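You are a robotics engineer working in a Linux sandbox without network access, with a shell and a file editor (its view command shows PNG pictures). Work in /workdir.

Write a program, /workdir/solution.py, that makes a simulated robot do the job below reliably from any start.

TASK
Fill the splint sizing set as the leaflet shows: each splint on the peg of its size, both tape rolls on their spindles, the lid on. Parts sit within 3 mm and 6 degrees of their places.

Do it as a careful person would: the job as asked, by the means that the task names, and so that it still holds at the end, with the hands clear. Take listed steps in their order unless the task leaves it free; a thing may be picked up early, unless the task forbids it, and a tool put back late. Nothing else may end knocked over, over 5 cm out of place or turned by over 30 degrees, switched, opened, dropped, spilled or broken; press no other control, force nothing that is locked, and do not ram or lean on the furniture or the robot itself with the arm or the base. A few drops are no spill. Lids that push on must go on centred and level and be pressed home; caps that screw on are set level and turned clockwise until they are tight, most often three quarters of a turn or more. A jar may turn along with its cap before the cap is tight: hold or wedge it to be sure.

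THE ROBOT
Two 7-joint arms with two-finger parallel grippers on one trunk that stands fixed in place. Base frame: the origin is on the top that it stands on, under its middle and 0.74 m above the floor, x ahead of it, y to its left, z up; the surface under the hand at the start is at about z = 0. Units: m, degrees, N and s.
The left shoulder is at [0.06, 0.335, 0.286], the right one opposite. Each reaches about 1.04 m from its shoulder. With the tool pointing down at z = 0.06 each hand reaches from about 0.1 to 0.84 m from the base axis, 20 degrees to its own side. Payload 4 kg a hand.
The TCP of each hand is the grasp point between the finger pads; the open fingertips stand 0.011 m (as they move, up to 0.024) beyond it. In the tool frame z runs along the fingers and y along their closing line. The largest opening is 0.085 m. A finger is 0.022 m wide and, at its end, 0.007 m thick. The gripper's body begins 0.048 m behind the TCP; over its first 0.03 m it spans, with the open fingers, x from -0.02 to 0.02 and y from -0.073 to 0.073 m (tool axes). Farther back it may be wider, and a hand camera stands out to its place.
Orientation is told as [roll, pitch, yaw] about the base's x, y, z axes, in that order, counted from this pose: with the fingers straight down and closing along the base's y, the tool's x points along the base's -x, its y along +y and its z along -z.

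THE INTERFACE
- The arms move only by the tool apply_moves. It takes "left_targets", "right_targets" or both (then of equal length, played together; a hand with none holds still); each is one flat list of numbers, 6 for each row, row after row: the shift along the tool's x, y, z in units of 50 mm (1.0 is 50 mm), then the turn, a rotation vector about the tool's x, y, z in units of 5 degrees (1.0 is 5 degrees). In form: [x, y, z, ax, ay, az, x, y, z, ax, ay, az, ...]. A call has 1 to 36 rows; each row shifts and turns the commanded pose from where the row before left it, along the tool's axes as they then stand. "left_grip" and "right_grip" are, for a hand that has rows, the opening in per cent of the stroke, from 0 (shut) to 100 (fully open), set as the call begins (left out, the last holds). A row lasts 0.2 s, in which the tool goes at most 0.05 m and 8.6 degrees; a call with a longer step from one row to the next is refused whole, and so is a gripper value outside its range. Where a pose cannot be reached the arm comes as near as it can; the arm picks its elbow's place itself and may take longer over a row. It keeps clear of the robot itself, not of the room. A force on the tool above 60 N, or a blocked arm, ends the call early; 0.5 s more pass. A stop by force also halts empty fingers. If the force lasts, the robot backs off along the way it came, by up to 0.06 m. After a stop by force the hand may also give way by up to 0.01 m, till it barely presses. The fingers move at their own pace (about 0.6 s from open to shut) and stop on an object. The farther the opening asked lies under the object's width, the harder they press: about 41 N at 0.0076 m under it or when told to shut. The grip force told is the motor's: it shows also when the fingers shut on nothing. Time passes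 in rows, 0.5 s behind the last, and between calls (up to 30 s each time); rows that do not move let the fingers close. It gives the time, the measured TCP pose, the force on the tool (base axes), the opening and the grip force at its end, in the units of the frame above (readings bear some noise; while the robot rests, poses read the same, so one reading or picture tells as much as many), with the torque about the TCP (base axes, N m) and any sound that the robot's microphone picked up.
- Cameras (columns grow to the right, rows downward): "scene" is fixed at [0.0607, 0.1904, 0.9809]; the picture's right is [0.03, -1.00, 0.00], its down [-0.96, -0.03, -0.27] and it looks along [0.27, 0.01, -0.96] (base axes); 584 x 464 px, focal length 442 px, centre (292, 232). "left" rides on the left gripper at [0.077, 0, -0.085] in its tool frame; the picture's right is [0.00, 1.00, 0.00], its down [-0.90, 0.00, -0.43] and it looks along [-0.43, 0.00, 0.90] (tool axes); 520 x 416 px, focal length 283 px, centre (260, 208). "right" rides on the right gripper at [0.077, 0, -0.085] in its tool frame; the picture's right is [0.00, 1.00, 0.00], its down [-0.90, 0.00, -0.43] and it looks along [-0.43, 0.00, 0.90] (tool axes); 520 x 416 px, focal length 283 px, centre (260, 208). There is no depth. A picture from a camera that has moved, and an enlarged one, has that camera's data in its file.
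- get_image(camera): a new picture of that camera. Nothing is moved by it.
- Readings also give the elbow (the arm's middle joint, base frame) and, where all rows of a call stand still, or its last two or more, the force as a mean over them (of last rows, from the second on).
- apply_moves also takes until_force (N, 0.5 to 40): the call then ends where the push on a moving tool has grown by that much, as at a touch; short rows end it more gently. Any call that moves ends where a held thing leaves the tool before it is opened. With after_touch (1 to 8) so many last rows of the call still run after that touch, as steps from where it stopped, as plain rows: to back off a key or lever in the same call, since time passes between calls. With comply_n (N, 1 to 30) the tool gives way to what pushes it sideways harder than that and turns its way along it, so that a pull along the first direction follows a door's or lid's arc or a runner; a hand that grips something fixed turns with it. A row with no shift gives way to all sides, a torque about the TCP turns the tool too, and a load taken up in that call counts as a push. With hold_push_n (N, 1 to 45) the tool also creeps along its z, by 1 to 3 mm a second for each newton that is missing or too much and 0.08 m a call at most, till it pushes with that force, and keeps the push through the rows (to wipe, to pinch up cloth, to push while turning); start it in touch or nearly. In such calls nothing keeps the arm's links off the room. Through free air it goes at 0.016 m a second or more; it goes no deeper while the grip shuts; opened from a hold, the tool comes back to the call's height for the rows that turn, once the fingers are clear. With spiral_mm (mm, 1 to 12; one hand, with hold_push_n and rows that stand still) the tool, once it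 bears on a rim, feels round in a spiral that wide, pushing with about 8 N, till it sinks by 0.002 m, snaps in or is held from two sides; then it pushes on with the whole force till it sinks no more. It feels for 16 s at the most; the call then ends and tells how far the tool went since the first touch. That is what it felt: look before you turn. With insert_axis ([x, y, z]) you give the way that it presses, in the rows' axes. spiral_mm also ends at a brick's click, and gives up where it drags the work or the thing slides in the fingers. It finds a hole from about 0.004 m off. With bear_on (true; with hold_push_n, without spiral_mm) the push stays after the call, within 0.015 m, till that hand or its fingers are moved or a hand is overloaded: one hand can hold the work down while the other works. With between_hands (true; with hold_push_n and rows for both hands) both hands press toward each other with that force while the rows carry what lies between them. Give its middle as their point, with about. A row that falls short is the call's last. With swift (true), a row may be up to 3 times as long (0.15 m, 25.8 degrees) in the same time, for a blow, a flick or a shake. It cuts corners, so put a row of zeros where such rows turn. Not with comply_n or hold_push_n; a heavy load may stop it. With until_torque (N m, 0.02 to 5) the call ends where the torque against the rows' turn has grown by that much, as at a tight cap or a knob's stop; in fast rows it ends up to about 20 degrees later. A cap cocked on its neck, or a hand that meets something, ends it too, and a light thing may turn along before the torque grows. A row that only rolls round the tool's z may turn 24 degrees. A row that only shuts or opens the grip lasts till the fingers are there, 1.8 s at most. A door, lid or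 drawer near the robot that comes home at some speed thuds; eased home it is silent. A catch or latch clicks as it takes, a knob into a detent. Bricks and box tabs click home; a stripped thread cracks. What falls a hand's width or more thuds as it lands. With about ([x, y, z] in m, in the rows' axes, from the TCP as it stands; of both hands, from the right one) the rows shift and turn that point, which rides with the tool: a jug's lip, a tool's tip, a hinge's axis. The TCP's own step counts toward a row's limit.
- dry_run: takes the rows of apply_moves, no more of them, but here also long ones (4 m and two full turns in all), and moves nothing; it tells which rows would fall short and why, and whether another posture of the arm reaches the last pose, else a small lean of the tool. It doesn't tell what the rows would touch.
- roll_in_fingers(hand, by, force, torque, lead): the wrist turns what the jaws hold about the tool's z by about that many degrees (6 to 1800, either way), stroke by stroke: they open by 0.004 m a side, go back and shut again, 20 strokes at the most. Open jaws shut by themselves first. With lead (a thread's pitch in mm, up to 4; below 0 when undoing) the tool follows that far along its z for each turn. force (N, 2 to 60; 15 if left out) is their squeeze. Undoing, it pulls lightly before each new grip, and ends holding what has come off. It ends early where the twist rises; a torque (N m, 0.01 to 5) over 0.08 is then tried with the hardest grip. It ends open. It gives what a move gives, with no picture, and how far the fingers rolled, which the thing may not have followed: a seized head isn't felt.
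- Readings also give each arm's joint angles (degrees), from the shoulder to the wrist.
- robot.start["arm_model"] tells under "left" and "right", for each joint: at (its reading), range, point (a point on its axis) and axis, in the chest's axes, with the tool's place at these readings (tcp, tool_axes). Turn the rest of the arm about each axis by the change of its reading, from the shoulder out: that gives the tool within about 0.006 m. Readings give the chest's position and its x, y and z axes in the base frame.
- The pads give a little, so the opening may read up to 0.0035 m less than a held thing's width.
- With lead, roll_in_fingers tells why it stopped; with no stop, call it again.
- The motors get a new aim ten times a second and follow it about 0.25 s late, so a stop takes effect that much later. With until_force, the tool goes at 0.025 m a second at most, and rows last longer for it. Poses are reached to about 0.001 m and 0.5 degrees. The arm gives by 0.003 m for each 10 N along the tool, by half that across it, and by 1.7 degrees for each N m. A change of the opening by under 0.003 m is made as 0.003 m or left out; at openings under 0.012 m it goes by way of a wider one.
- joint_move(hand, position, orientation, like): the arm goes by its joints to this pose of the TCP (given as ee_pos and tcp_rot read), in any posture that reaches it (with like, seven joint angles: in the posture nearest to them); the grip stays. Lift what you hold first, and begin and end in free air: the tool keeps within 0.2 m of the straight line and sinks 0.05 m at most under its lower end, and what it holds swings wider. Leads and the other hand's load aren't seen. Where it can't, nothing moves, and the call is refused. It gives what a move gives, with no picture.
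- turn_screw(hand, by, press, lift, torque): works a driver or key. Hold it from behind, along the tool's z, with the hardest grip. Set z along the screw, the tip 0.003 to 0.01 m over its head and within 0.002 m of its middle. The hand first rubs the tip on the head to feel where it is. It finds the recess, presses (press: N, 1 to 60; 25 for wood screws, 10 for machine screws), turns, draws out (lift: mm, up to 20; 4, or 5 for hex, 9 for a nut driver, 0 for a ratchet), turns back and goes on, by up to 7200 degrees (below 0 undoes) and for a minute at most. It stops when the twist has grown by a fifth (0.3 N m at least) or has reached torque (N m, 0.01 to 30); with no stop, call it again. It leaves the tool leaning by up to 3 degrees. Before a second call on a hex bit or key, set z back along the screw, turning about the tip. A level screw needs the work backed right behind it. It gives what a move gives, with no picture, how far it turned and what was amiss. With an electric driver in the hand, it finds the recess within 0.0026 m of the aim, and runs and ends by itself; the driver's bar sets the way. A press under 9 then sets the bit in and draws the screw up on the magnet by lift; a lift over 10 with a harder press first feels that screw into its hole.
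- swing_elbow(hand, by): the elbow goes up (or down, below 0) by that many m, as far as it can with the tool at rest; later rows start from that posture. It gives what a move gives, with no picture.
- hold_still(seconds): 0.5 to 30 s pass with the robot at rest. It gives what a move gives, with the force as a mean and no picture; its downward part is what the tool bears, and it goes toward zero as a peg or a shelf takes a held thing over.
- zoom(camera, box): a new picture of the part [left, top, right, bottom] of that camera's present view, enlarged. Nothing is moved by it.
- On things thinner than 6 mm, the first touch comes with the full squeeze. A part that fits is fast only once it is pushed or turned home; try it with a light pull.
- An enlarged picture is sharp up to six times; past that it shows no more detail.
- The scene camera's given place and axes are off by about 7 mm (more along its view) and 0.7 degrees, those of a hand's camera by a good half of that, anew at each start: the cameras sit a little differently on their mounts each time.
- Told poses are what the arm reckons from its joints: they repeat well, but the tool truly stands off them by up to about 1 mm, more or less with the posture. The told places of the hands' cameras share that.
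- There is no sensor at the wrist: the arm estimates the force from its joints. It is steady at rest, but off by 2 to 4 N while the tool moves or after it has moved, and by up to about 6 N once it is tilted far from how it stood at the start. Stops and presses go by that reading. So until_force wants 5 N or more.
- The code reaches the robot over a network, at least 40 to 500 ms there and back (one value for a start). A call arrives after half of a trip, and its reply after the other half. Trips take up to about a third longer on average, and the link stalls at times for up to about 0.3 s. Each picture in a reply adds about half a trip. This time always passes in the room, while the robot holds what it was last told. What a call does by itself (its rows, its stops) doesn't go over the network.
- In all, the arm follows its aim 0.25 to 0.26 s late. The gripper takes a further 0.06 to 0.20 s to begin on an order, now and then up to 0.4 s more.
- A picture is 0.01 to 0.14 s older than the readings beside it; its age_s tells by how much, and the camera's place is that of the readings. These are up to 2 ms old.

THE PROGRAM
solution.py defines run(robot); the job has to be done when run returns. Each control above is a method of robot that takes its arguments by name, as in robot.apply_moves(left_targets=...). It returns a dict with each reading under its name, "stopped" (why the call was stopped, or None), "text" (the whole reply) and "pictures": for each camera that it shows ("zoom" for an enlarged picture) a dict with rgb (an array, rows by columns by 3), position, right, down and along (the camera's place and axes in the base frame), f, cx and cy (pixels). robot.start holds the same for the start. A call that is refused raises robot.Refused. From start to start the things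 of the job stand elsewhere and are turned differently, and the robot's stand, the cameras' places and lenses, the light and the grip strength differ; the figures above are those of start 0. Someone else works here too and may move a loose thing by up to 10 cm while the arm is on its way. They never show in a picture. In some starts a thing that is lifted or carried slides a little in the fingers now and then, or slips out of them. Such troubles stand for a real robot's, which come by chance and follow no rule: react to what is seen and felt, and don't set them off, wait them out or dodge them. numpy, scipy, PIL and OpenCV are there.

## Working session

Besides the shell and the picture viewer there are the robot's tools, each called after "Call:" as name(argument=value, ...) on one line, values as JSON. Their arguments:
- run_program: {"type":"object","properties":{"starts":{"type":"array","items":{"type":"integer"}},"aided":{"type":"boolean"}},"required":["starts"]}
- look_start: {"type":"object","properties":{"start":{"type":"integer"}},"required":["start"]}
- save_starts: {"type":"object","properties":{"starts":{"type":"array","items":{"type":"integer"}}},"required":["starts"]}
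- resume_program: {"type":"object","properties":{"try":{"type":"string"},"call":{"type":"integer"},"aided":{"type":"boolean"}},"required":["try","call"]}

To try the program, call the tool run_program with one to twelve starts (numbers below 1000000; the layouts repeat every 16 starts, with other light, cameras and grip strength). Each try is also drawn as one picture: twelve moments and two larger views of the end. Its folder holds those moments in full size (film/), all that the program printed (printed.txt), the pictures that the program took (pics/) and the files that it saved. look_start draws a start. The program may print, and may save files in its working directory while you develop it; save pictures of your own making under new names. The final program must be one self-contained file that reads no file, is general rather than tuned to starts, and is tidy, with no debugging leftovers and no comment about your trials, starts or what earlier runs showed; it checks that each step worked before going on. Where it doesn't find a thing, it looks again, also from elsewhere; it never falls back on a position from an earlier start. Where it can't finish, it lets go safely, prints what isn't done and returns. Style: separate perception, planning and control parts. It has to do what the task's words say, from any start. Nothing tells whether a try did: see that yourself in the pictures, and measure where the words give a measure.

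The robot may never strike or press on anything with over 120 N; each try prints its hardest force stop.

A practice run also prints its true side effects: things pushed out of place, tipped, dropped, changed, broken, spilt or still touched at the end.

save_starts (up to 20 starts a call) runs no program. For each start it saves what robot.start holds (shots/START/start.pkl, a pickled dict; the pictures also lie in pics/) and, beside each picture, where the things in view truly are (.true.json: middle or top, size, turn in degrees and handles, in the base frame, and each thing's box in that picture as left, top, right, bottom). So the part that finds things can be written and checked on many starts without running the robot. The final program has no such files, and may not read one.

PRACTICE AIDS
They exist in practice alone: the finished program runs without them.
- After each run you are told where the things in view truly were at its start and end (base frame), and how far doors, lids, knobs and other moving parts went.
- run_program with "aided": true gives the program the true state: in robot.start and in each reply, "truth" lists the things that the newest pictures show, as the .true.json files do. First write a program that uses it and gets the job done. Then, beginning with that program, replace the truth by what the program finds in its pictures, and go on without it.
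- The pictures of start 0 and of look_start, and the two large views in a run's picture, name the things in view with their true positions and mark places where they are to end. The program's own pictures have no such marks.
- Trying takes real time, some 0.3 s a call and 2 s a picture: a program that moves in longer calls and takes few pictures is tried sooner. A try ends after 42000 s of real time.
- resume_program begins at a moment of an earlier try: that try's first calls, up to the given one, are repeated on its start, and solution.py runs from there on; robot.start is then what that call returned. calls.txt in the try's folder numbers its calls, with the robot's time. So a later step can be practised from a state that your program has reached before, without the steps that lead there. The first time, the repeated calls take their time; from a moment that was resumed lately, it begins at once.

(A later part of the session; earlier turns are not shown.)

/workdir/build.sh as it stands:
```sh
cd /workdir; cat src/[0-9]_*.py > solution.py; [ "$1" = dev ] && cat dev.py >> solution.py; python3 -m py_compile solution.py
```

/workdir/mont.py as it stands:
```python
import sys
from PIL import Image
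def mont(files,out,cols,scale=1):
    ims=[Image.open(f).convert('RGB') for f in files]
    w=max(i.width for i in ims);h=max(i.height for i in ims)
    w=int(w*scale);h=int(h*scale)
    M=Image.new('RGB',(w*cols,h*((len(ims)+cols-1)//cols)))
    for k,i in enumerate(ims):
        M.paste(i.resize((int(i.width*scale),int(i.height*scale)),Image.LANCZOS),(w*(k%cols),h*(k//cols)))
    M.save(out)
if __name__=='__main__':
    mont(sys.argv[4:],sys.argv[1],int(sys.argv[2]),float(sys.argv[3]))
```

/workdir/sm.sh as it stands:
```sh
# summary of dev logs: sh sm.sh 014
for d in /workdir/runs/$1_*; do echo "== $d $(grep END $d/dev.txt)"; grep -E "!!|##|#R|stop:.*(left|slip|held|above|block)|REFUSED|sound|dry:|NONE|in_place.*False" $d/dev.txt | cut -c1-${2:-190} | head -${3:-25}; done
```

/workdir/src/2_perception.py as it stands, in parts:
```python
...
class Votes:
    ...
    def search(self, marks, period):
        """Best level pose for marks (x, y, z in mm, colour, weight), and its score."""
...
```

```bash
cd /workdir; rm -rf src_v3; cp -r src src_v3; sh sm.sh 017 150 | grep -v "changed by as much"; cat > sp.py <<'EOF'
import re,glob,sys,numpy as np
R=[]
for f in glob.glob('runs/%s_*/dev.txt'%sys.argv[1]):
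    for l in open(f):
        m=re.search(r'SPIN (\w+) post (\d) off (\S+) elev (\S+) max (\S+) err (\S+)',l)
        if m: R.append((m[1],int(m[2]),float(m[3]),float(m[4]),float(m[5]),None if m[6]=='None' else float(m[6])))
for lo,hi in ((0,20),(20,40),(40,60),(60,80),(80,100),(100,130),(130,181)):
    r=[x for x in R if lo<=abs(x[2])<hi];e=np.array([x[5] for x in r if x[5] is not None])
    print(lo,hi,len(r),len(e),np.round(np.sqrt(np.mean(e**2)),1) if len(e) else '',np.sort(np.abs(e))[-4:] if len(e) else '')
print([x for x in R if x[5] is not None and abs(x[5])>2.2])
EOF
python3 sp.py 017
```

```text
== /workdir/runs/017_start10 [426s c371] END cpu 19
[397s c348] review #R flagged []
== /workdir/runs/017_start11 [570s c447] END cpu 21
[88s c62] in_place black splint (size 8) False [-0.  0.  0.] y-3.3 t0.0
[142s c105] in_place black splint (size 8) False [-0.1  0.2  0. ] y5.0 t0.0
[536s c423] review #R flagged []
== /workdir/runs/017_start12 [556s c489] END cpu 24
[229s c176]   !! advance the fingers have missed the purple splint (size 5)
[234s c180] ## TRUTH moved purple [ 41. -82.  24.] (-98.0, 0) -> [  63. -158.   24.] -97.0 0
[369s c299] in_place yellow splint (size 2) False [ 0.2 -0.3  0. ] y15.1 t0.0
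[493s c425] review #R flagged []
[521s c452] ## TRUTH moved tape0 [417. 260.  35.] (-111.0, 0) -> [417. 258.  35.] -111.0 0
[531s c459] ## TRUTH moved orange [371. 166.  44.] (65.0, 0) -> [371. 164.  44.] 65.0 0
[533s c464]   !! advance the lid has been moved
[533s c466] in_place lid False [-1.8  2.1 -2. ] y-0.2 t0.6
== /workdir/runs/017_start15 [697s c435] END cpu 25
[657s c412] review #R flagged []
== /workdir/runs/017_start6 [476s c444] END cpu 22
[106s c90] in_place green splint (size 7) False [-0.2  0.5  0. ] y3.4 t0.0
[280s c251] in_place orange splint (size 3) False [ 0.3 -0.2  0. ] y6.3 t0.0
[450s c421] review #R flagged []
== /workdir/runs/017_start7 [519s c428] END cpu 21
[300s c236] in_place orange splint (size 3) False [ 0.4 -0.7  0. ] y3.9 t0.0
[488s c392] in_place red splint (size 4) False [ 0.4 -0.9  0. ] y3.0 t0.0
[488s c397] review #R flagged ['red']
== /workdir/runs/017_start8 [457s c406] END cpu 21
[430s c383] review #R flagged []
== /workdir/runs/017_start9 [658s c410] END cpu 21
[615s c387] review #R flagged []
0 20 42 42 0.7 [1.3 1.5 1.6 2.1]
20 40 43 43 0.9 [1.4 1.5 1.7 2.9]
40 60 42 42 0.8 [1.1 1.2 1.7 2.7]
60 80 41 41 1.0 [1.3 1.3 2.1 4. ]
80 100 13 12 0.7 [0.7 1.  1.4 1.6]
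100 130 31 17 0.8 [1.3 1.3 1.4 1.5]
130 181 31 2 1.0 [0.  1.4]
[('red', 1, -59.0, 14.0, 7.1, 2.7), ('orange', 1, -62.0, 23.0, 7.9, 4.0), ('black', 1, -36.0, 24.0, 6.6, -2.9)]
```

```bash
cd /workdir; grep -A75 "#R" runs/017_start12/dev.txt | grep -v TRUE | cut -c1-170; for s in 6 7 8 9 10 11 15; do grep -A30 "#R" runs/017_start$s/dev.txt | grep -E "fit_held navy|feel_tow|in_place lid" | tail -3 | cut -c1-150; done
```

```text
[493s c425] review #R flagged []
[493s c425] transfer == lid left yaw 179 lean -0 spin 0 goal [350.7 187.7  14. ] y63.7 t0.0
[498s c427] drive left [ 350. -110.  183.] y179 l-0 roll -60 elb 25
[498s c428] fit_lid [ 350.4 -110.    -0.1] y-0.3 t0.0 sup 1.00 seen 1.00 | true-est [-0.4  0.   0.6] y-180 tilt 0/0
[498s c429] fit_lid [ 350.4 -110.1   -0.3] y-0.7 t0.0 sup 0.99 seen 1.00 | true-est [-0.4  0.1  0.8] y-179 tilt 0/0
[504s c432] feel_towards short -0.2 err[-0.4 -0.3 -0.2]
[505s c433] set_opening 11.5 -> 16.0 F 20.1
[505s c435] fit_held navy d[-1.1 -0.2  0.6] rot[-0.  -1.1  0.5] sup 1.00 seen 0.59 col 0.84 | true-est [-0.3  0.7  0.8] y-179 tilt 0/0
[511s c439] drive left [350. 187. 198.] y-116 l-0 roll -87 elb 7 w 16.0 F 19.8
[511s c441] fit_held navy d[3.7 0.  6.8] rot[-0.  -6.6  0.5] sup 0.72 seen 0.55 col 0.88 | true-est [-0.1  0.4 -7.8] y-180 tilt 0/0
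[511s c441] fit_stand [350.8 187.8  -0. ] y63.8 t0.0 sup 0.90 seen 0.73
[513s c443] drive left [347. 181. 204.] y-116 l6 roll -98 elb 5 w 16.0 F 20.5
[513s c445] fit_held navy d[-0.6 -0.2  0.5] rot[ 0.  -2.7  0.4] sup 0.74 seen 0.52 col 0.86 | true-est [-0.7 -1.2 -2. ] y-180 tilt 6/0
[513s c445] fit_stand [350.3 187.6  -0. ] y63.7 t0.0 sup 0.89 seen 0.72
[518s c448]   stop: apply_moves stopped in row 15 (left hand): the force on the tool changed by as much as was asked; the commanded pose now lies on the row's lin
[518s c448] feel_towards short 25.7 err[ 0.4  0.2 25.7]
[521s c451] drive left [346. 180. 204.] y-117 l7 roll -101 elb 4 w 16.0 F 20.0
[521s c452] ## TRUTH moved tape0 [417. 260.  35.] (-111.0, 0) -> [417. 258.  35.] -111.0 0
[521s c453] fit_held navy d[-2.1 -0.2  0.6] rot[ 0.  -1.6  0.6] sup 0.62 seen 0.62 col 0.87 | true-est [-1.4 -1.5 -1.8] y-180 tilt 5/0
[521s c453] fit_stand [350.2 186.5   0. ] y63.5 t0.0 sup 0.90 seen 0.72
[528s c456]   stop: apply_moves stopped in row 23 (left hand): the force on the tool changed by as much as was asked; the commanded pose now lies on the row's lin
[528s c456] feel_towards short 3.9 err[0.7 1.3 3.9]
[529s c457] set_opening 27.0 -> 26.9 F 0.1
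[531s c459] ## TRUTH moved orange [371. 166.  44.] (65.0, 0) -> [371. 164.  44.] 65.0 0
[531s c459] fit_stand [349.9 185.4  -0.1] y63.3 t0.0 sup 0.82 seen 0.79
[531s c460] fit_lid [343.3 185.9   6.6] y63.3 t3.5 sup 0.96 seen 1.00 | true-est [3.3 0.7 8. ] y-179 tilt 0/4
[531s c460] transfer == lid left yaw -117 lean 0 spin 0 goal [349.9 185.4  14. ] y63.3 t0.0
[533s c462] drive left [353. 180. 189.] y-117 l0 roll -87 elb 8
[533s c464] fit_lid [347.7 184.9  12.2] y63.1 t0.5 sup 1.00 seen 1.00 | true-est [0.9 0.4 2.3] y-179 tilt 0/1
[533s c464]   !! advance the lid has been moved
[533s c465] fit_stand [350.2 185.5  -0.1] y63.4 t0.0 sup 0.89 seen 0.72
[533s c466] fit_lid [347.5 184.8  12. ] y63.2 t0.6 sup 1.00 seen 1.00 | true-est [1.  0.3 2.5] y-179 tilt 0/1
[533s c466] in_place lid False [-1.8  2.1 -2. ] y-0.2 t0.6
[533s c466] transfer == lid left yaw -117 lean -0 spin 0 goal [350.2 185.5  14. ] y63.4 t0.0
[534s c468] drive left [349. 184. 195.] y-117 l-0 roll -87 elb 6
[534s c469] fit_stand [350.3 185.8  -0.1] y63.4 t0.0 sup 0.86 seen 0.75
[534s c470] fit_lid [349.6 184.8  12.6] y63.3 t0.6 sup 1.00 seen 1.00 | true-est [-0.1  0.3  1.9] y-179 tilt 0/1
[541s c473] feel_towards short -0.4 err[-0.3 -0.1 -0.4]
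[542s c474] set_opening 11.5 -> 16.0 F 19.8
[542s c476] fit_held navy d[-0.3  0.2 -0.7] rot[ 0.1 -1.1  0.2] sup 1.00 seen 0.57 col 0.95 | true-est [0.3 0.1 1.9] y-179 tilt 0/1
[546s c480] drive left [350. 186. 198.] y-116 l0 roll -87 elb 6 w 16.0 F 19.8
[546s c482] fit_held navy d[-0.3  0.2 -0.6] rot[ 0.1 -1.3  0.3] sup 1.00 seen 0.57 col 0.94 | true-est [-0.3 -0.4  1.7] y-179 tilt 0/0
[546s c482] fit_stand [349.8 185.4  -0. ] y63.4 t0.0 sup 0.88 seen 0.75
[553s c485] feel_towards short 0.6 err[-0.1  0.7  0.6]
[554s c486] set_opening 27.0 -> 26.9 F 0.1
[556s c488] fit_stand [350.3 185.6  -0. ] y63.4 t0.0 sup 0.82 seen 0.80
[556s c489] fit_lid [351. 186.  13.] y63.6 t0.7 sup 1.00 seen 1.00 | true-est [-0.4  0.1  1.5] y-180 tilt 0/1
[556s c489] in_place lid True [ 0.7 -0.4 -1. ] y0.2 t0.7
[556s c489] END cpu 24
[466s c437] fit_held navy d[-0.2 -0.3  0.3] rot[-0.1 -1.  -0. ] sup 1.00 seen 0.59 col 0.91 | true-est [0.7 0.7 0.5] y-180 tilt 0/0
[473s c440] feel_towards short 1.3 err[ 0.2 -0.4  1.3]
[476s c444] in_place lid True [ 0.6 -1.  -1. ] y-179.9 t0.4
[510s c421] fit_held navy d[-0.6  0.1  0.7] rot[-0.1 -1.  -0.2] sup 1.00 seen 0.56 col 0.86 | true-est [0.4 0.5 0.5] y180 tilt 0/0
[517s c424] feel_towards short 1.8 err[0.5 0.6 1.8]
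[519s c428] in_place lid True [-0.  -0.  -1.6] y-179.4 t0.2
[448s c399] fit_held navy d[-0.3 -0.1  0.4] rot[-0.1 -1.3  0. ] sup 1.00 seen 0.60 col 0.77 | true-est [1.2 0.2 0.9] y-179 tilt 0/0
[455s c402] feel_towards short 1.0 err[0.3 0.2 1. ]
[457s c406] in_place lid True [-0.2  0.1 -1. ] y179.8 t0.2
[645s c403] fit_held navy d[-0.4  0.1  0.4] rot[ 0.  -0.8 -0.2] sup 1.00 seen 0.58 col 0.95 | true-est [ 0.2 -0.4  1. ] y-180 tilt 0/0
[655s c406] feel_towards short 1.4 err[-0.2  0.   1.4]
[658s c410] in_place lid True [-0.2  1.  -1.6] y-179.5 t0.4
[416s c364] fit_held navy d[ 0.1 -0.1  0.3] rot[-0.1 -0.7 -0. ] sup 1.00 seen 0.57 col 0.83 | true-est [0.2 0.2 0.4] y180 tilt 0/0
[423s c367] feel_towards short 1.9 err[ 0.1 -0.4  1.9]
[426s c371] in_place lid True [ 0.5  0.8 -2. ] y180.0 t0.4
[559s c440] fit_held navy d[-0.1  0.   0.6] rot[ 0.  -0.5  0.1] sup 1.00 seen 0.54 col 0.83 | true-est [ 1.1 -0.1  0.8] y-180 tilt 0/0
[567s c443] feel_towards short 1.7 err[0.5 0.5 1.7]
[570s c447] in_place lid True [-1.8 -0.9 -2.6] y0.0 t0.7
[684s c428] fit_held navy d[-0.6 -0.2  0.6] rot[-0.1 -1.2 -0.1] sup 1.00 seen 0.60 col 0.74 | true-est [-0.3 -0.1  0.3] y-180 tilt 0/0
[693s c431] feel_towards short 1.4 err[0.1 0.4 1.4]
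[697s c435] in_place lid True [ 0.3 -1.4 -0.9] y-180.0 t0.4
```

```bash
cd /workdir; sh build.sh; ls runs/017_start12/pics/*.png | sed 's/.*\///' | sort -n | tail -32 | tr '\n' ' '; grep calibrate_mount runs/017_start12/dev.txt; grep -m3 drive runs/017_start12/dev.txt;  grep -B4 calibrate_mount runs/017_start12/dev.txt | grep drive
```

```text
460_zoom.png 461_zoom.png 462_zoom.png 463_zoom.png 464_zoom.png 465_zoom.png 466_zoom.png 467_zoom.png 470_left.png 471_zoom.png 476_left.png 477_zoom.png 483_left.png 484_zoom.png 487_left.png 488_zoom.png 495_left.png 496_zoom.png 502_left.png 503_zoom.png 506_left.png 507_zoom.png 508_left.png 509_zoom.png 512_left.png 513_zoom.png 519_left.png 520_zoom.png 525_left.png 526_zoom.png 532_left.png 533_zoom.png [56s c35] calibrate_mount [-1.2  1.4 -9.3] [-1.5  1.1  0.5]/10 [350.4 187.7   0. ] y63.7 t0.0
[160s c124] calibrate_mount [0.4 3.5 1.3] [-3.1  2.2  3. ]/10 [350.6 187.6   0. ] y64.4 t0.0
[34s c22] drive right [ 360. -330.  396.] y180 l0 roll 0 elb 9
[38s c24] drive left [706.  95. 166.] y-120 l6 roll -75 elb 38
[44s c27] drive left [351. 182. 171.] y-60 l6 roll -152 elb 5
[56s c34] drive left [351. 188. 171.] y60 l6 roll 105 elb 9
[158s c120] drive right [353. 188. 171.] y15 l6 roll -136 elb 13
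[160s c123] drive right [395. 142. 157.] y-45 l30 roll -109 elb 13
```

```bash
cd /workdir; d=runs/017_start12/pics; python3 mont.py m.png 3 0.9 $d/476_left.png $d/477_zoom.png $d/484_zoom.png $d/483_left.png $d/488_zoom.png $d/496_zoom.png
```

```text
(no output)
```

View /workdir/m.png

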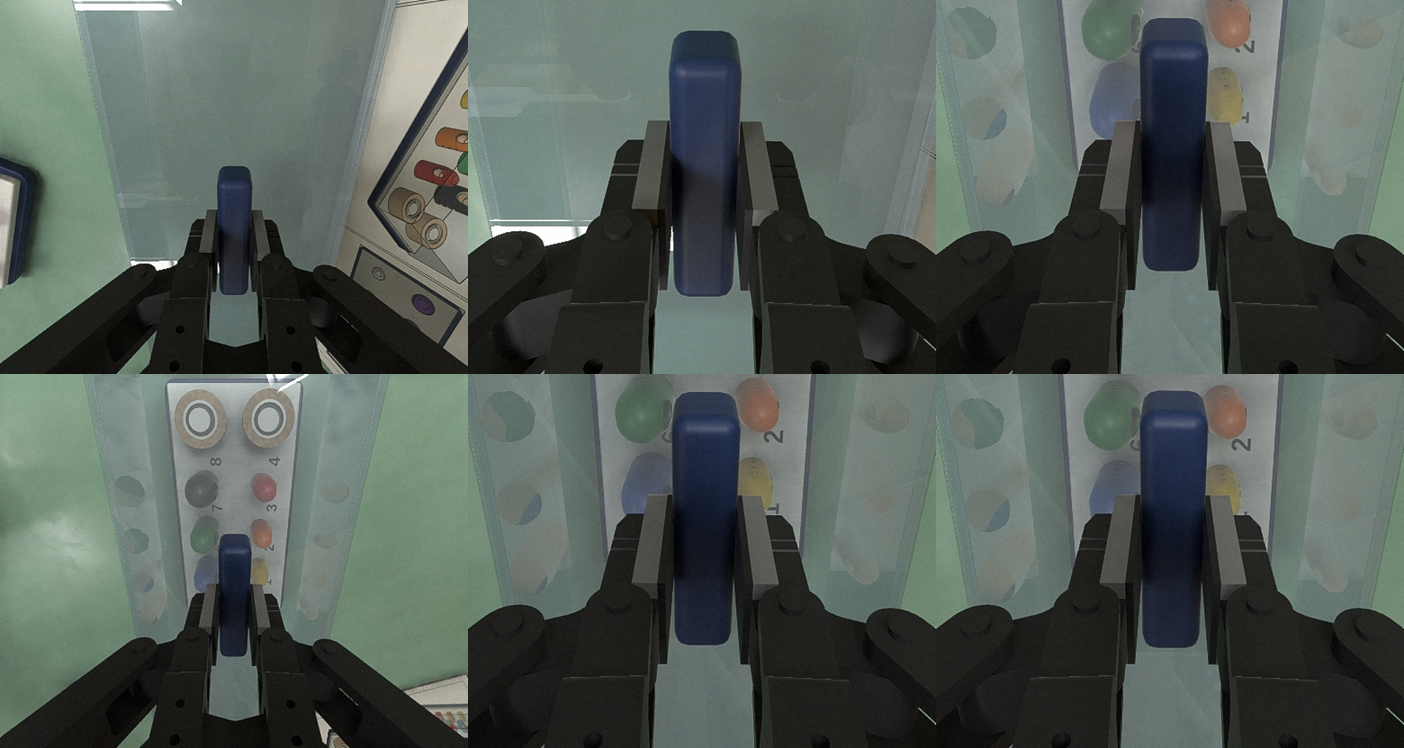

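```bash
cd /workdir && ls && wc -l src/*.py && cat build.sh && cat src/1_model.py
```

```text
__pycache__
build.sh
dev.py
dev.txt
e1.py
e2.py
e3.py
e4.py
e5.py
e6.py
e7.py
ed.py
kin0.py
m.png
mont.py
o1.txt
o2.txt
off.py
pics
runs
shots
sm.sh
solution.py
sp.py
src
src_v1
src_v2
src_v3
start0
t1.py
t10.py
t11.py
t12.py
t13.py
t14.py
t15.py
t16.py
t17.py
t2.py
t3.py
t4.py
t5.py
t6.py
t7.py
t8.py
t9.py
tl.py
v
xlib.py
   345 src/1_model.py
   765 src/2_perception.py
   447 src/3_planning.py
   671 src/4_control.py
  2228 total
cd /workdir; cat src/[0-9]_*.py > solution.py; [ "$1" = dev ] && cat dev.py >> solution.py; python3 -m py_compile solution.py
"""Fills the splint sizing set in the leaflet's order: back row, front row, tape rolls, lid.

The file has four parts: the shapes of things (model), finding them in pictures (perception),
choosing grasps and paths (planning), and moving the arms and checking the result (control).
Lengths are in metres and angles in degrees; a pose is a 4 x 4 matrix in the base frame.
"""
import itertools
from contextlib import suppress
from dataclasses import dataclass, replace
from functools import cached_property, lru_cache

import cv2
import numpy as np
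from scipy import ndimage
from scipy.optimize import least_squares, minimize
from scipy.spatial import ConvexHull
from scipy.spatial.transform import Rotation

MM = 0.001
UP = np.array([0.0, 0.0, 1.0])


# ======================================================================================
# MODEL: frames and the shapes of the set and of the robot
# ======================================================================================

def frame(position=(0, 0, 0), yaw=0.0, pitch=0.0):
    """Pose at a position, pitched about its own y and turned about the vertical."""
    pose = np.eye(4)
    pose[:3, :3] = Rotation.from_euler("ZY", [yaw, pitch], degrees=True).as_matrix()
    pose[:3, 3] = position
    return pose


def twist(shift, turn):
    """Pose of a shift and a rotation vector in radians."""
    pose = frame(shift)
    pose[:3, :3] = Rotation.from_rotvec(turn).as_matrix()
    return pose


def inverse(pose):
    return np.linalg.inv(pose)


def carry(pose, points):
    return np.asarray(points) @ pose[:3, :3].T + pose[:3, 3]


def carry_each(poses, point):
    return poses[:, :3, :3] @ point + poses[:, :3, 3]


def shifted(pose, shift):
    return frame(shift) @ pose


def yaw_of(pose):
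    return np.degrees(np.arctan2(-pose[0, 1], pose[1, 1]))


def tilt_of(pose):
    return np.degrees(np.arccos(np.clip(pose[2, 2], -1, 1)))


def heading_of(pose):
    """The way in which a tilted pose's z leans."""
    return np.degrees(np.arctan2(pose[1, 2], pose[0, 2]))


def wrap(angle, period=360.0):
    return (angle + period / 2) % period - period / 2


def heading(yaw):
    return np.array([np.cos(np.radians(yaw)), np.sin(np.radians(yaw)), 0.0])


def apart(first, second):
    """Distance between two poses, seen from above."""
    return np.linalg.norm(first[:2, 3] - second[:2, 3])


class Solid:
    """A convex body: its corner points give its outline, its faces the distance from it."""

    def __init__(self, points, faces=None):
        self.points = np.asarray(points, float)
        if faces is not None:
            self.faces = faces

    @cached_property
    def faces(self):
        return np.unique(ConvexHull(self.points).equations.round(6), axis=0)

    @cached_property
    def flat(self):
        return np.linalg.svd(self.points - self.points.mean(0), compute_uv=False)[2] < 1e-7

    def at(self, pose):
        return Solid(carry(pose, self.points), None if self.flat else self.faces @ inverse(pose))

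    def distance(self, points, within=0.05):
        """Lower bound of each point's distance (negative inside), capped at `within`."""
        low, high = self.points.min(0) - within, self.points.max(0) + within
        near = ((points > low) & (points < high)).all(-1)
        result = np.full(points.shape[:-1], within)
        if near.any():
            gaps = points[near] @ self.faces[:, :3].T + self.faces[:, 3]
            result[near] = np.minimum(gaps.max(1), within)
        return result


def turned(profile, centre=(0, 0), sides=40):
    """Body of revolution from (radius, height) pairs in millimetres."""
    angles = np.linspace(0, 2 * np.pi, sides, endpoint=False)
    return Solid(MM * np.array([(centre[0] + r * np.cos(a), centre[1] + r * np.sin(a), z)
                                for r, z in profile for a in angles]))


def slab(levels):
    """Box with round corners from (half length, half width, corner radius, height) in mm."""
    points = []
    for a, b, r, z in levels:
        for quarter, (sx, sy) in enumerate([(1, 1), (-1, 1), (-1, -1), (1, -1)]):
            for t in (quarter + np.linspace(0, 1, 5)) * np.pi / 2:
                points.append((sx * (a - r) + r * np.cos(t), sy * (b - r) + r * np.sin(t), z))
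    return Solid(MM * np.array(points))


def block(*levels):
    """Hull of level rectangles, each (x from, x to, y from, y to, height) in millimetres."""
    return Solid(MM * np.array([(x, y, z) for x0, x1, y0, y1, z in levels
                                for x, y in ((x0, y0), (x1, y0), (x1, y1), (x0, y1))]))


def rod(start, end, radius):
    axis = np.subtract(end, start)
    length = np.linalg.norm(axis)
    pose = frame(start)
    pose[:3, :3] = Rotation.align_vectors([axis], [UP])[0].as_matrix()
    return turned([(radius / MM, 0), (radius / MM, length / MM)], sides=12).at(pose)


def placed(shape, pose):
    return [solid.at(pose) for solid in shape]


# The stand: x runs from peg 1 to the spindles, y from the front row to the back row.
PLATE_TOP = 22 * MM
LEDGE = 14 * MM
PEG_TOP = 50 * MM
SEAT_SHIFT, SEAT_RISE, SEAT_TURN = 2.2 * MM, 3 * MM, 3.0    # what counts as being in place
PEGS = [(-102 + 46 * (i % 4), -28 if i < 4 else 30) for i in range(8)]
SPINDLES = [(93, 29), (93, -29)]
BASE_SHAPE = slab([(126.5, 62.5, 8.5, 0), (128, 64, 10, 1.5), (128, 64, 10, 13), (127, 63, 9, 14)])
PLATE_SHAPE = slab([(123.25, 59.25, 3, 14.3), (123.25, 59.25, 3, 20.5), (122.8, 58.8, 2.5, 21.55),
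                    (121.75, 57.75, 1.5, 22)])
POST_SHAPES = [turned([(r, 22), (r, 38), (0.755 * r, 46), (0.36 * r, 50)], peg)
               for peg, r in zip(PEGS, 7.0 + 0.8 * np.arange(8))]
POST_SHAPES += [turned([(11.75, 22), (11.75, 42), (9, 47)], spindle) for spindle in SPINDLES]
STAND_SHAPE = [BASE_SHAPE, PLATE_SHAPE] + POST_SHAPES

LID_TOP = 71 * MM
HANDLE_TOP = 93 * MM
LID_SHAPE = [block((-128, 128, -64, 64, 0), (-128, 128, -64, 64, 71)),
             slab([(31 + 4 * np.cos(a), 4 + 4 * np.cos(a), 0.01 + 4 * np.cos(a), z + 4 * np.sin(a))
                   for z, sign in ((75, -1), (89, 1)) for a in sign * np.radians([0, 30, 60, 90])])]

LEAFLET_FRONT, LEAFLET_RISE = -96.5, 265.0
LEAFLET_FACE = block((-210, 210, LEAFLET_FRONT, LEAFLET_FRONT, 0), (-210, 210, 57, 57, LEAFLET_RISE))
LEAFLET_SHAPE = [block((-210, 210, LEAFLET_FRONT, 96.5, 0), (-210, 210, 55, 60, LEAFLET_RISE))]
BEHIND_LEAFLET = block((-900, 900, 150, 400, 0), (-900, 900, 150, 400, 900))


@dataclass(eq=False)
class Part:
    """A loose part. Its origin is the middle of its underside; a splint's window faces -y."""
    name: str
    kind: str
    colour: str
    width: float
    height: float
    shape: list
    seat: np.ndarray
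    post: int = None
    pose: np.ndarray = None
    seated: bool = False
    doubtful: bool = False

    @property
    def yaw(self):
        return 0.0 if self.pose is None else yaw_of(self.pose)

    @property
    def upright(self):
        return tilt_of(self.pose) < (50 if self.kind == "lid" else 25)

    @property
    def on_table(self):
        return self.pose[2, 3] < 4 * MM and tilt_of(self.pose) < 3

    @property
    def body(self):
        """The solid that has the part's colour; of the clear lid, that is the handle."""
        return self.shape[1 if self.kind == "lid" else 0]

    @cached_property
    def centre(self):
        return (self.body.points.min(0) + self.body.points.max(0)) / 2

    @property
    def middle(self):
        return carry(self.pose, self.centre)

    def turned_over(self, pose):
        return pose @ frame(UP * self.height, pitch=180)

    @cached_property
    def profile(self):
        """Heights and radii of a splint's outer wall."""
        i = self.post
        return (self.height * np.array([0, 0.632, 0.88, 1]),
                MM * np.array([9.3 + 0.8 * i, 9.3 + 0.8 * i, 7 + 0.76 * i, 4.2 + 0.44 * i]))


def make_parts():
    """All parts, in the order of the leaflet's steps."""
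    parts = []
    colours = ["white", "yellow", "orange", "red", "purple", "blue", "green", "black"]
    for i in reversed(range(8)):
        splint = Part(f"{colours[i]} splint (size {i + 1})", "splint", colours[i],
                      (18.6 + 1.6 * i) * MM, (39.1 + 2.17 * i) * MM, [],
                      frame((PEGS[i][0] * MM, PEGS[i][1] * MM, PLATE_TOP)), i)
        heights, radii = splint.profile
        splint.shape = [turned(list(zip(radii / MM, heights / MM)))]
        parts.append(splint)
    for i, (x, y) in enumerate(SPINDLES):
        shape = [turned([(22, 0.5), (22, 24.5)]), turned([(14.5, 25)]), turned([(12.4, 25)])]
        parts.append(Part(f"tape roll {i + 1}", "roll", "tape", 44 * MM, 25 * MM, shape,
                          frame((x * MM, y * MM, PLATE_TOP)), 8 + i))
    parts.append(Part("lid", "lid", "navy", 16 * MM, HANDLE_TOP, LID_SHAPE, frame(UP * LEDGE)))
    return parts


# The robot. Tool axes: z along the fingers, y along their closing line, the camera towards +x.
STROKE = 85 * MM
SHOULDERS = {"left": np.array([0.06, 0.33, 0.286]), "right": np.array([0.06, -0.33, 0.286])}
JOINT_SIGNS = {"left": np.array([-1, 1, 1, 1, 1, 1, 1]), "right": np.array([1, 1, -1, 1, -1, 1, -1])}
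UPPER_ARM, FOREARM, WRIST_TO_TCP = 0.4208, 0.3144, 0.3095
LINK_RADIUS = 0.05
TOOL_DOWN = np.diag([-1.0, 1.0, -1.0, 1.0])
CAMERA_IN_TOOL = np.array([0.077, 0.0, -0.085])
TRUNK = [turned([(49, 0), (49, 50), (35, 95)], sides=16),
         block((-105, 72, -26, 26, 93), (-105, 72, -26, 26, 109)),
         block((-105, -45, -32, 32, 93), (-105, -45, -32, 32, 125)),
         rod((0, 0, 0.09), (-0.2, 0, 0.81), 0.018)]
ARM_BASES = {side: turned([(49, 0), (49, 160), (62, 250), (62, 335)], shoulder[:2] / MM, 16)
             for side, shoulder in SHOULDERS.items()}


def tool_pose(position, yaw, lean=0.0):
    """Tool pointing down; a positive lean tips the hand away from its camera's side."""
    return frame(position, yaw, lean) @ TOOL_DOWN


def lean_of(tool):
    along = -tool[:3, 2]
    return np.degrees(np.arctan2(along @ heading(yaw_of(tool)), along[2]))


def fingertip(opening):
    """How far the fingertips stand beyond the TCP."""
    sine = (opening / 2 - 5 * MM) / (57 * MM)
    return 24.2 * MM - 57 * MM * (1 - np.sqrt(1 - sine ** 2))


@lru_cache(maxsize=None)
def hand_shape(opening_mm):
    """Fingers (first six solids), body, cameras and wrist, in the tool frame."""
    gap, tip = opening_mm / 2, fingertip(opening_mm * MM) / MM
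    finger = [[(-11, 11, gap, gap + 7, tip), (-11, 11, gap, gap + 7, tip - 38)],
              [(-8, 8, gap + 7, gap + 13.5, tip - 5), (-14, 14, gap + 4, gap + 28, tip - 44)],
              [(-15, 15, gap + 2, gap + 32, tip - 44), (-19, 19, 10, 70, -70), (-19, 19, 10, 66, -92)]]
    shape = [block(*[(x0, x1, side * y0, side * y1, z) for x0, x1, y0, y1, z in levels])
             for side in (1, -1) for levels in finger]
    return shape + [block((-20, 20, -25, 25, -46), (-22, 22, -42, 42, -76)),
                    turned([(39, -76), (39, -150), (42, -200), (47, -310)], sides=12),
                    block((62, 101, -16, 16, -78), (38, 101, -16, 16, -118)),
                    block((35, 82, -46, 46, -138), (35, 82, -46, 46, -165)),
                    block((-55, -30, -19, 19, -78), (-55, -30, -19, 19, -120))]


class World:
    """What is known of the table: where the stand, the leaflet, the parts and the cartons are."""

    def __init__(self):
        self.parts = make_parts()
        self.lid = self.parts[-1]
        self.stand = None
        self.leaflet = None
        self.cartons = []
        self.bare = np.zeros((0, 3))
        self.stand_moved = False
        self.reviewed = False

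    @property
    def filled(self):
        return all(part.seated for part in self.parts[:-1])

    def pose_of(self, part):
        return self.seat_of(part) if part.seated else part.pose

    def seat_of(self, part, spin=0.0):
        return self.stand @ part.seat @ frame(yaw=spin)

    def on_stand(self, part):
        """Whether a part is on its own post or, for the lid, over the stand."""
        return (part.pose[2, 3] > LEDGE / 2 and apart(part.pose, self.seat_of(part)) < 0.012
                and tilt_of(part.pose) < 12)

    def in_place(self, part):
        error = inverse(self.seat_of(part)) @ part.pose
        period = {"splint": 360, "roll": 1, "lid": 180}[part.kind]
        return (np.linalg.norm(error[:2, 3]) < SEAT_SHIFT and -2 * SEAT_RISE < error[2, 3] < SEAT_RISE
                and max(tilt_of(error), abs(wrap(yaw_of(error), period))) < SEAT_TURN)

    def fixtures(self):
        solids = TRUNK + list(ARM_BASES.values()) + self.cartons
        if self.leaflet is not None:
            solids += placed(LEAFLET_SHAPE, self.leaflet)
        return solids

    def stand_solids(self):
        return [] if self.stand is None else placed(STAND_SHAPE, self.stand)

    def part_solids(self, without=()):
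        return [solid for part in self.parts
                if part not in without and self.pose_of(part) is not None
                for solid in placed(part.shape, self.pose_of(part)) if not solid.flat]

    def solids(self, without=()):
        return self.fixtures() + self.stand_solids() + self.part_solids(without)
```

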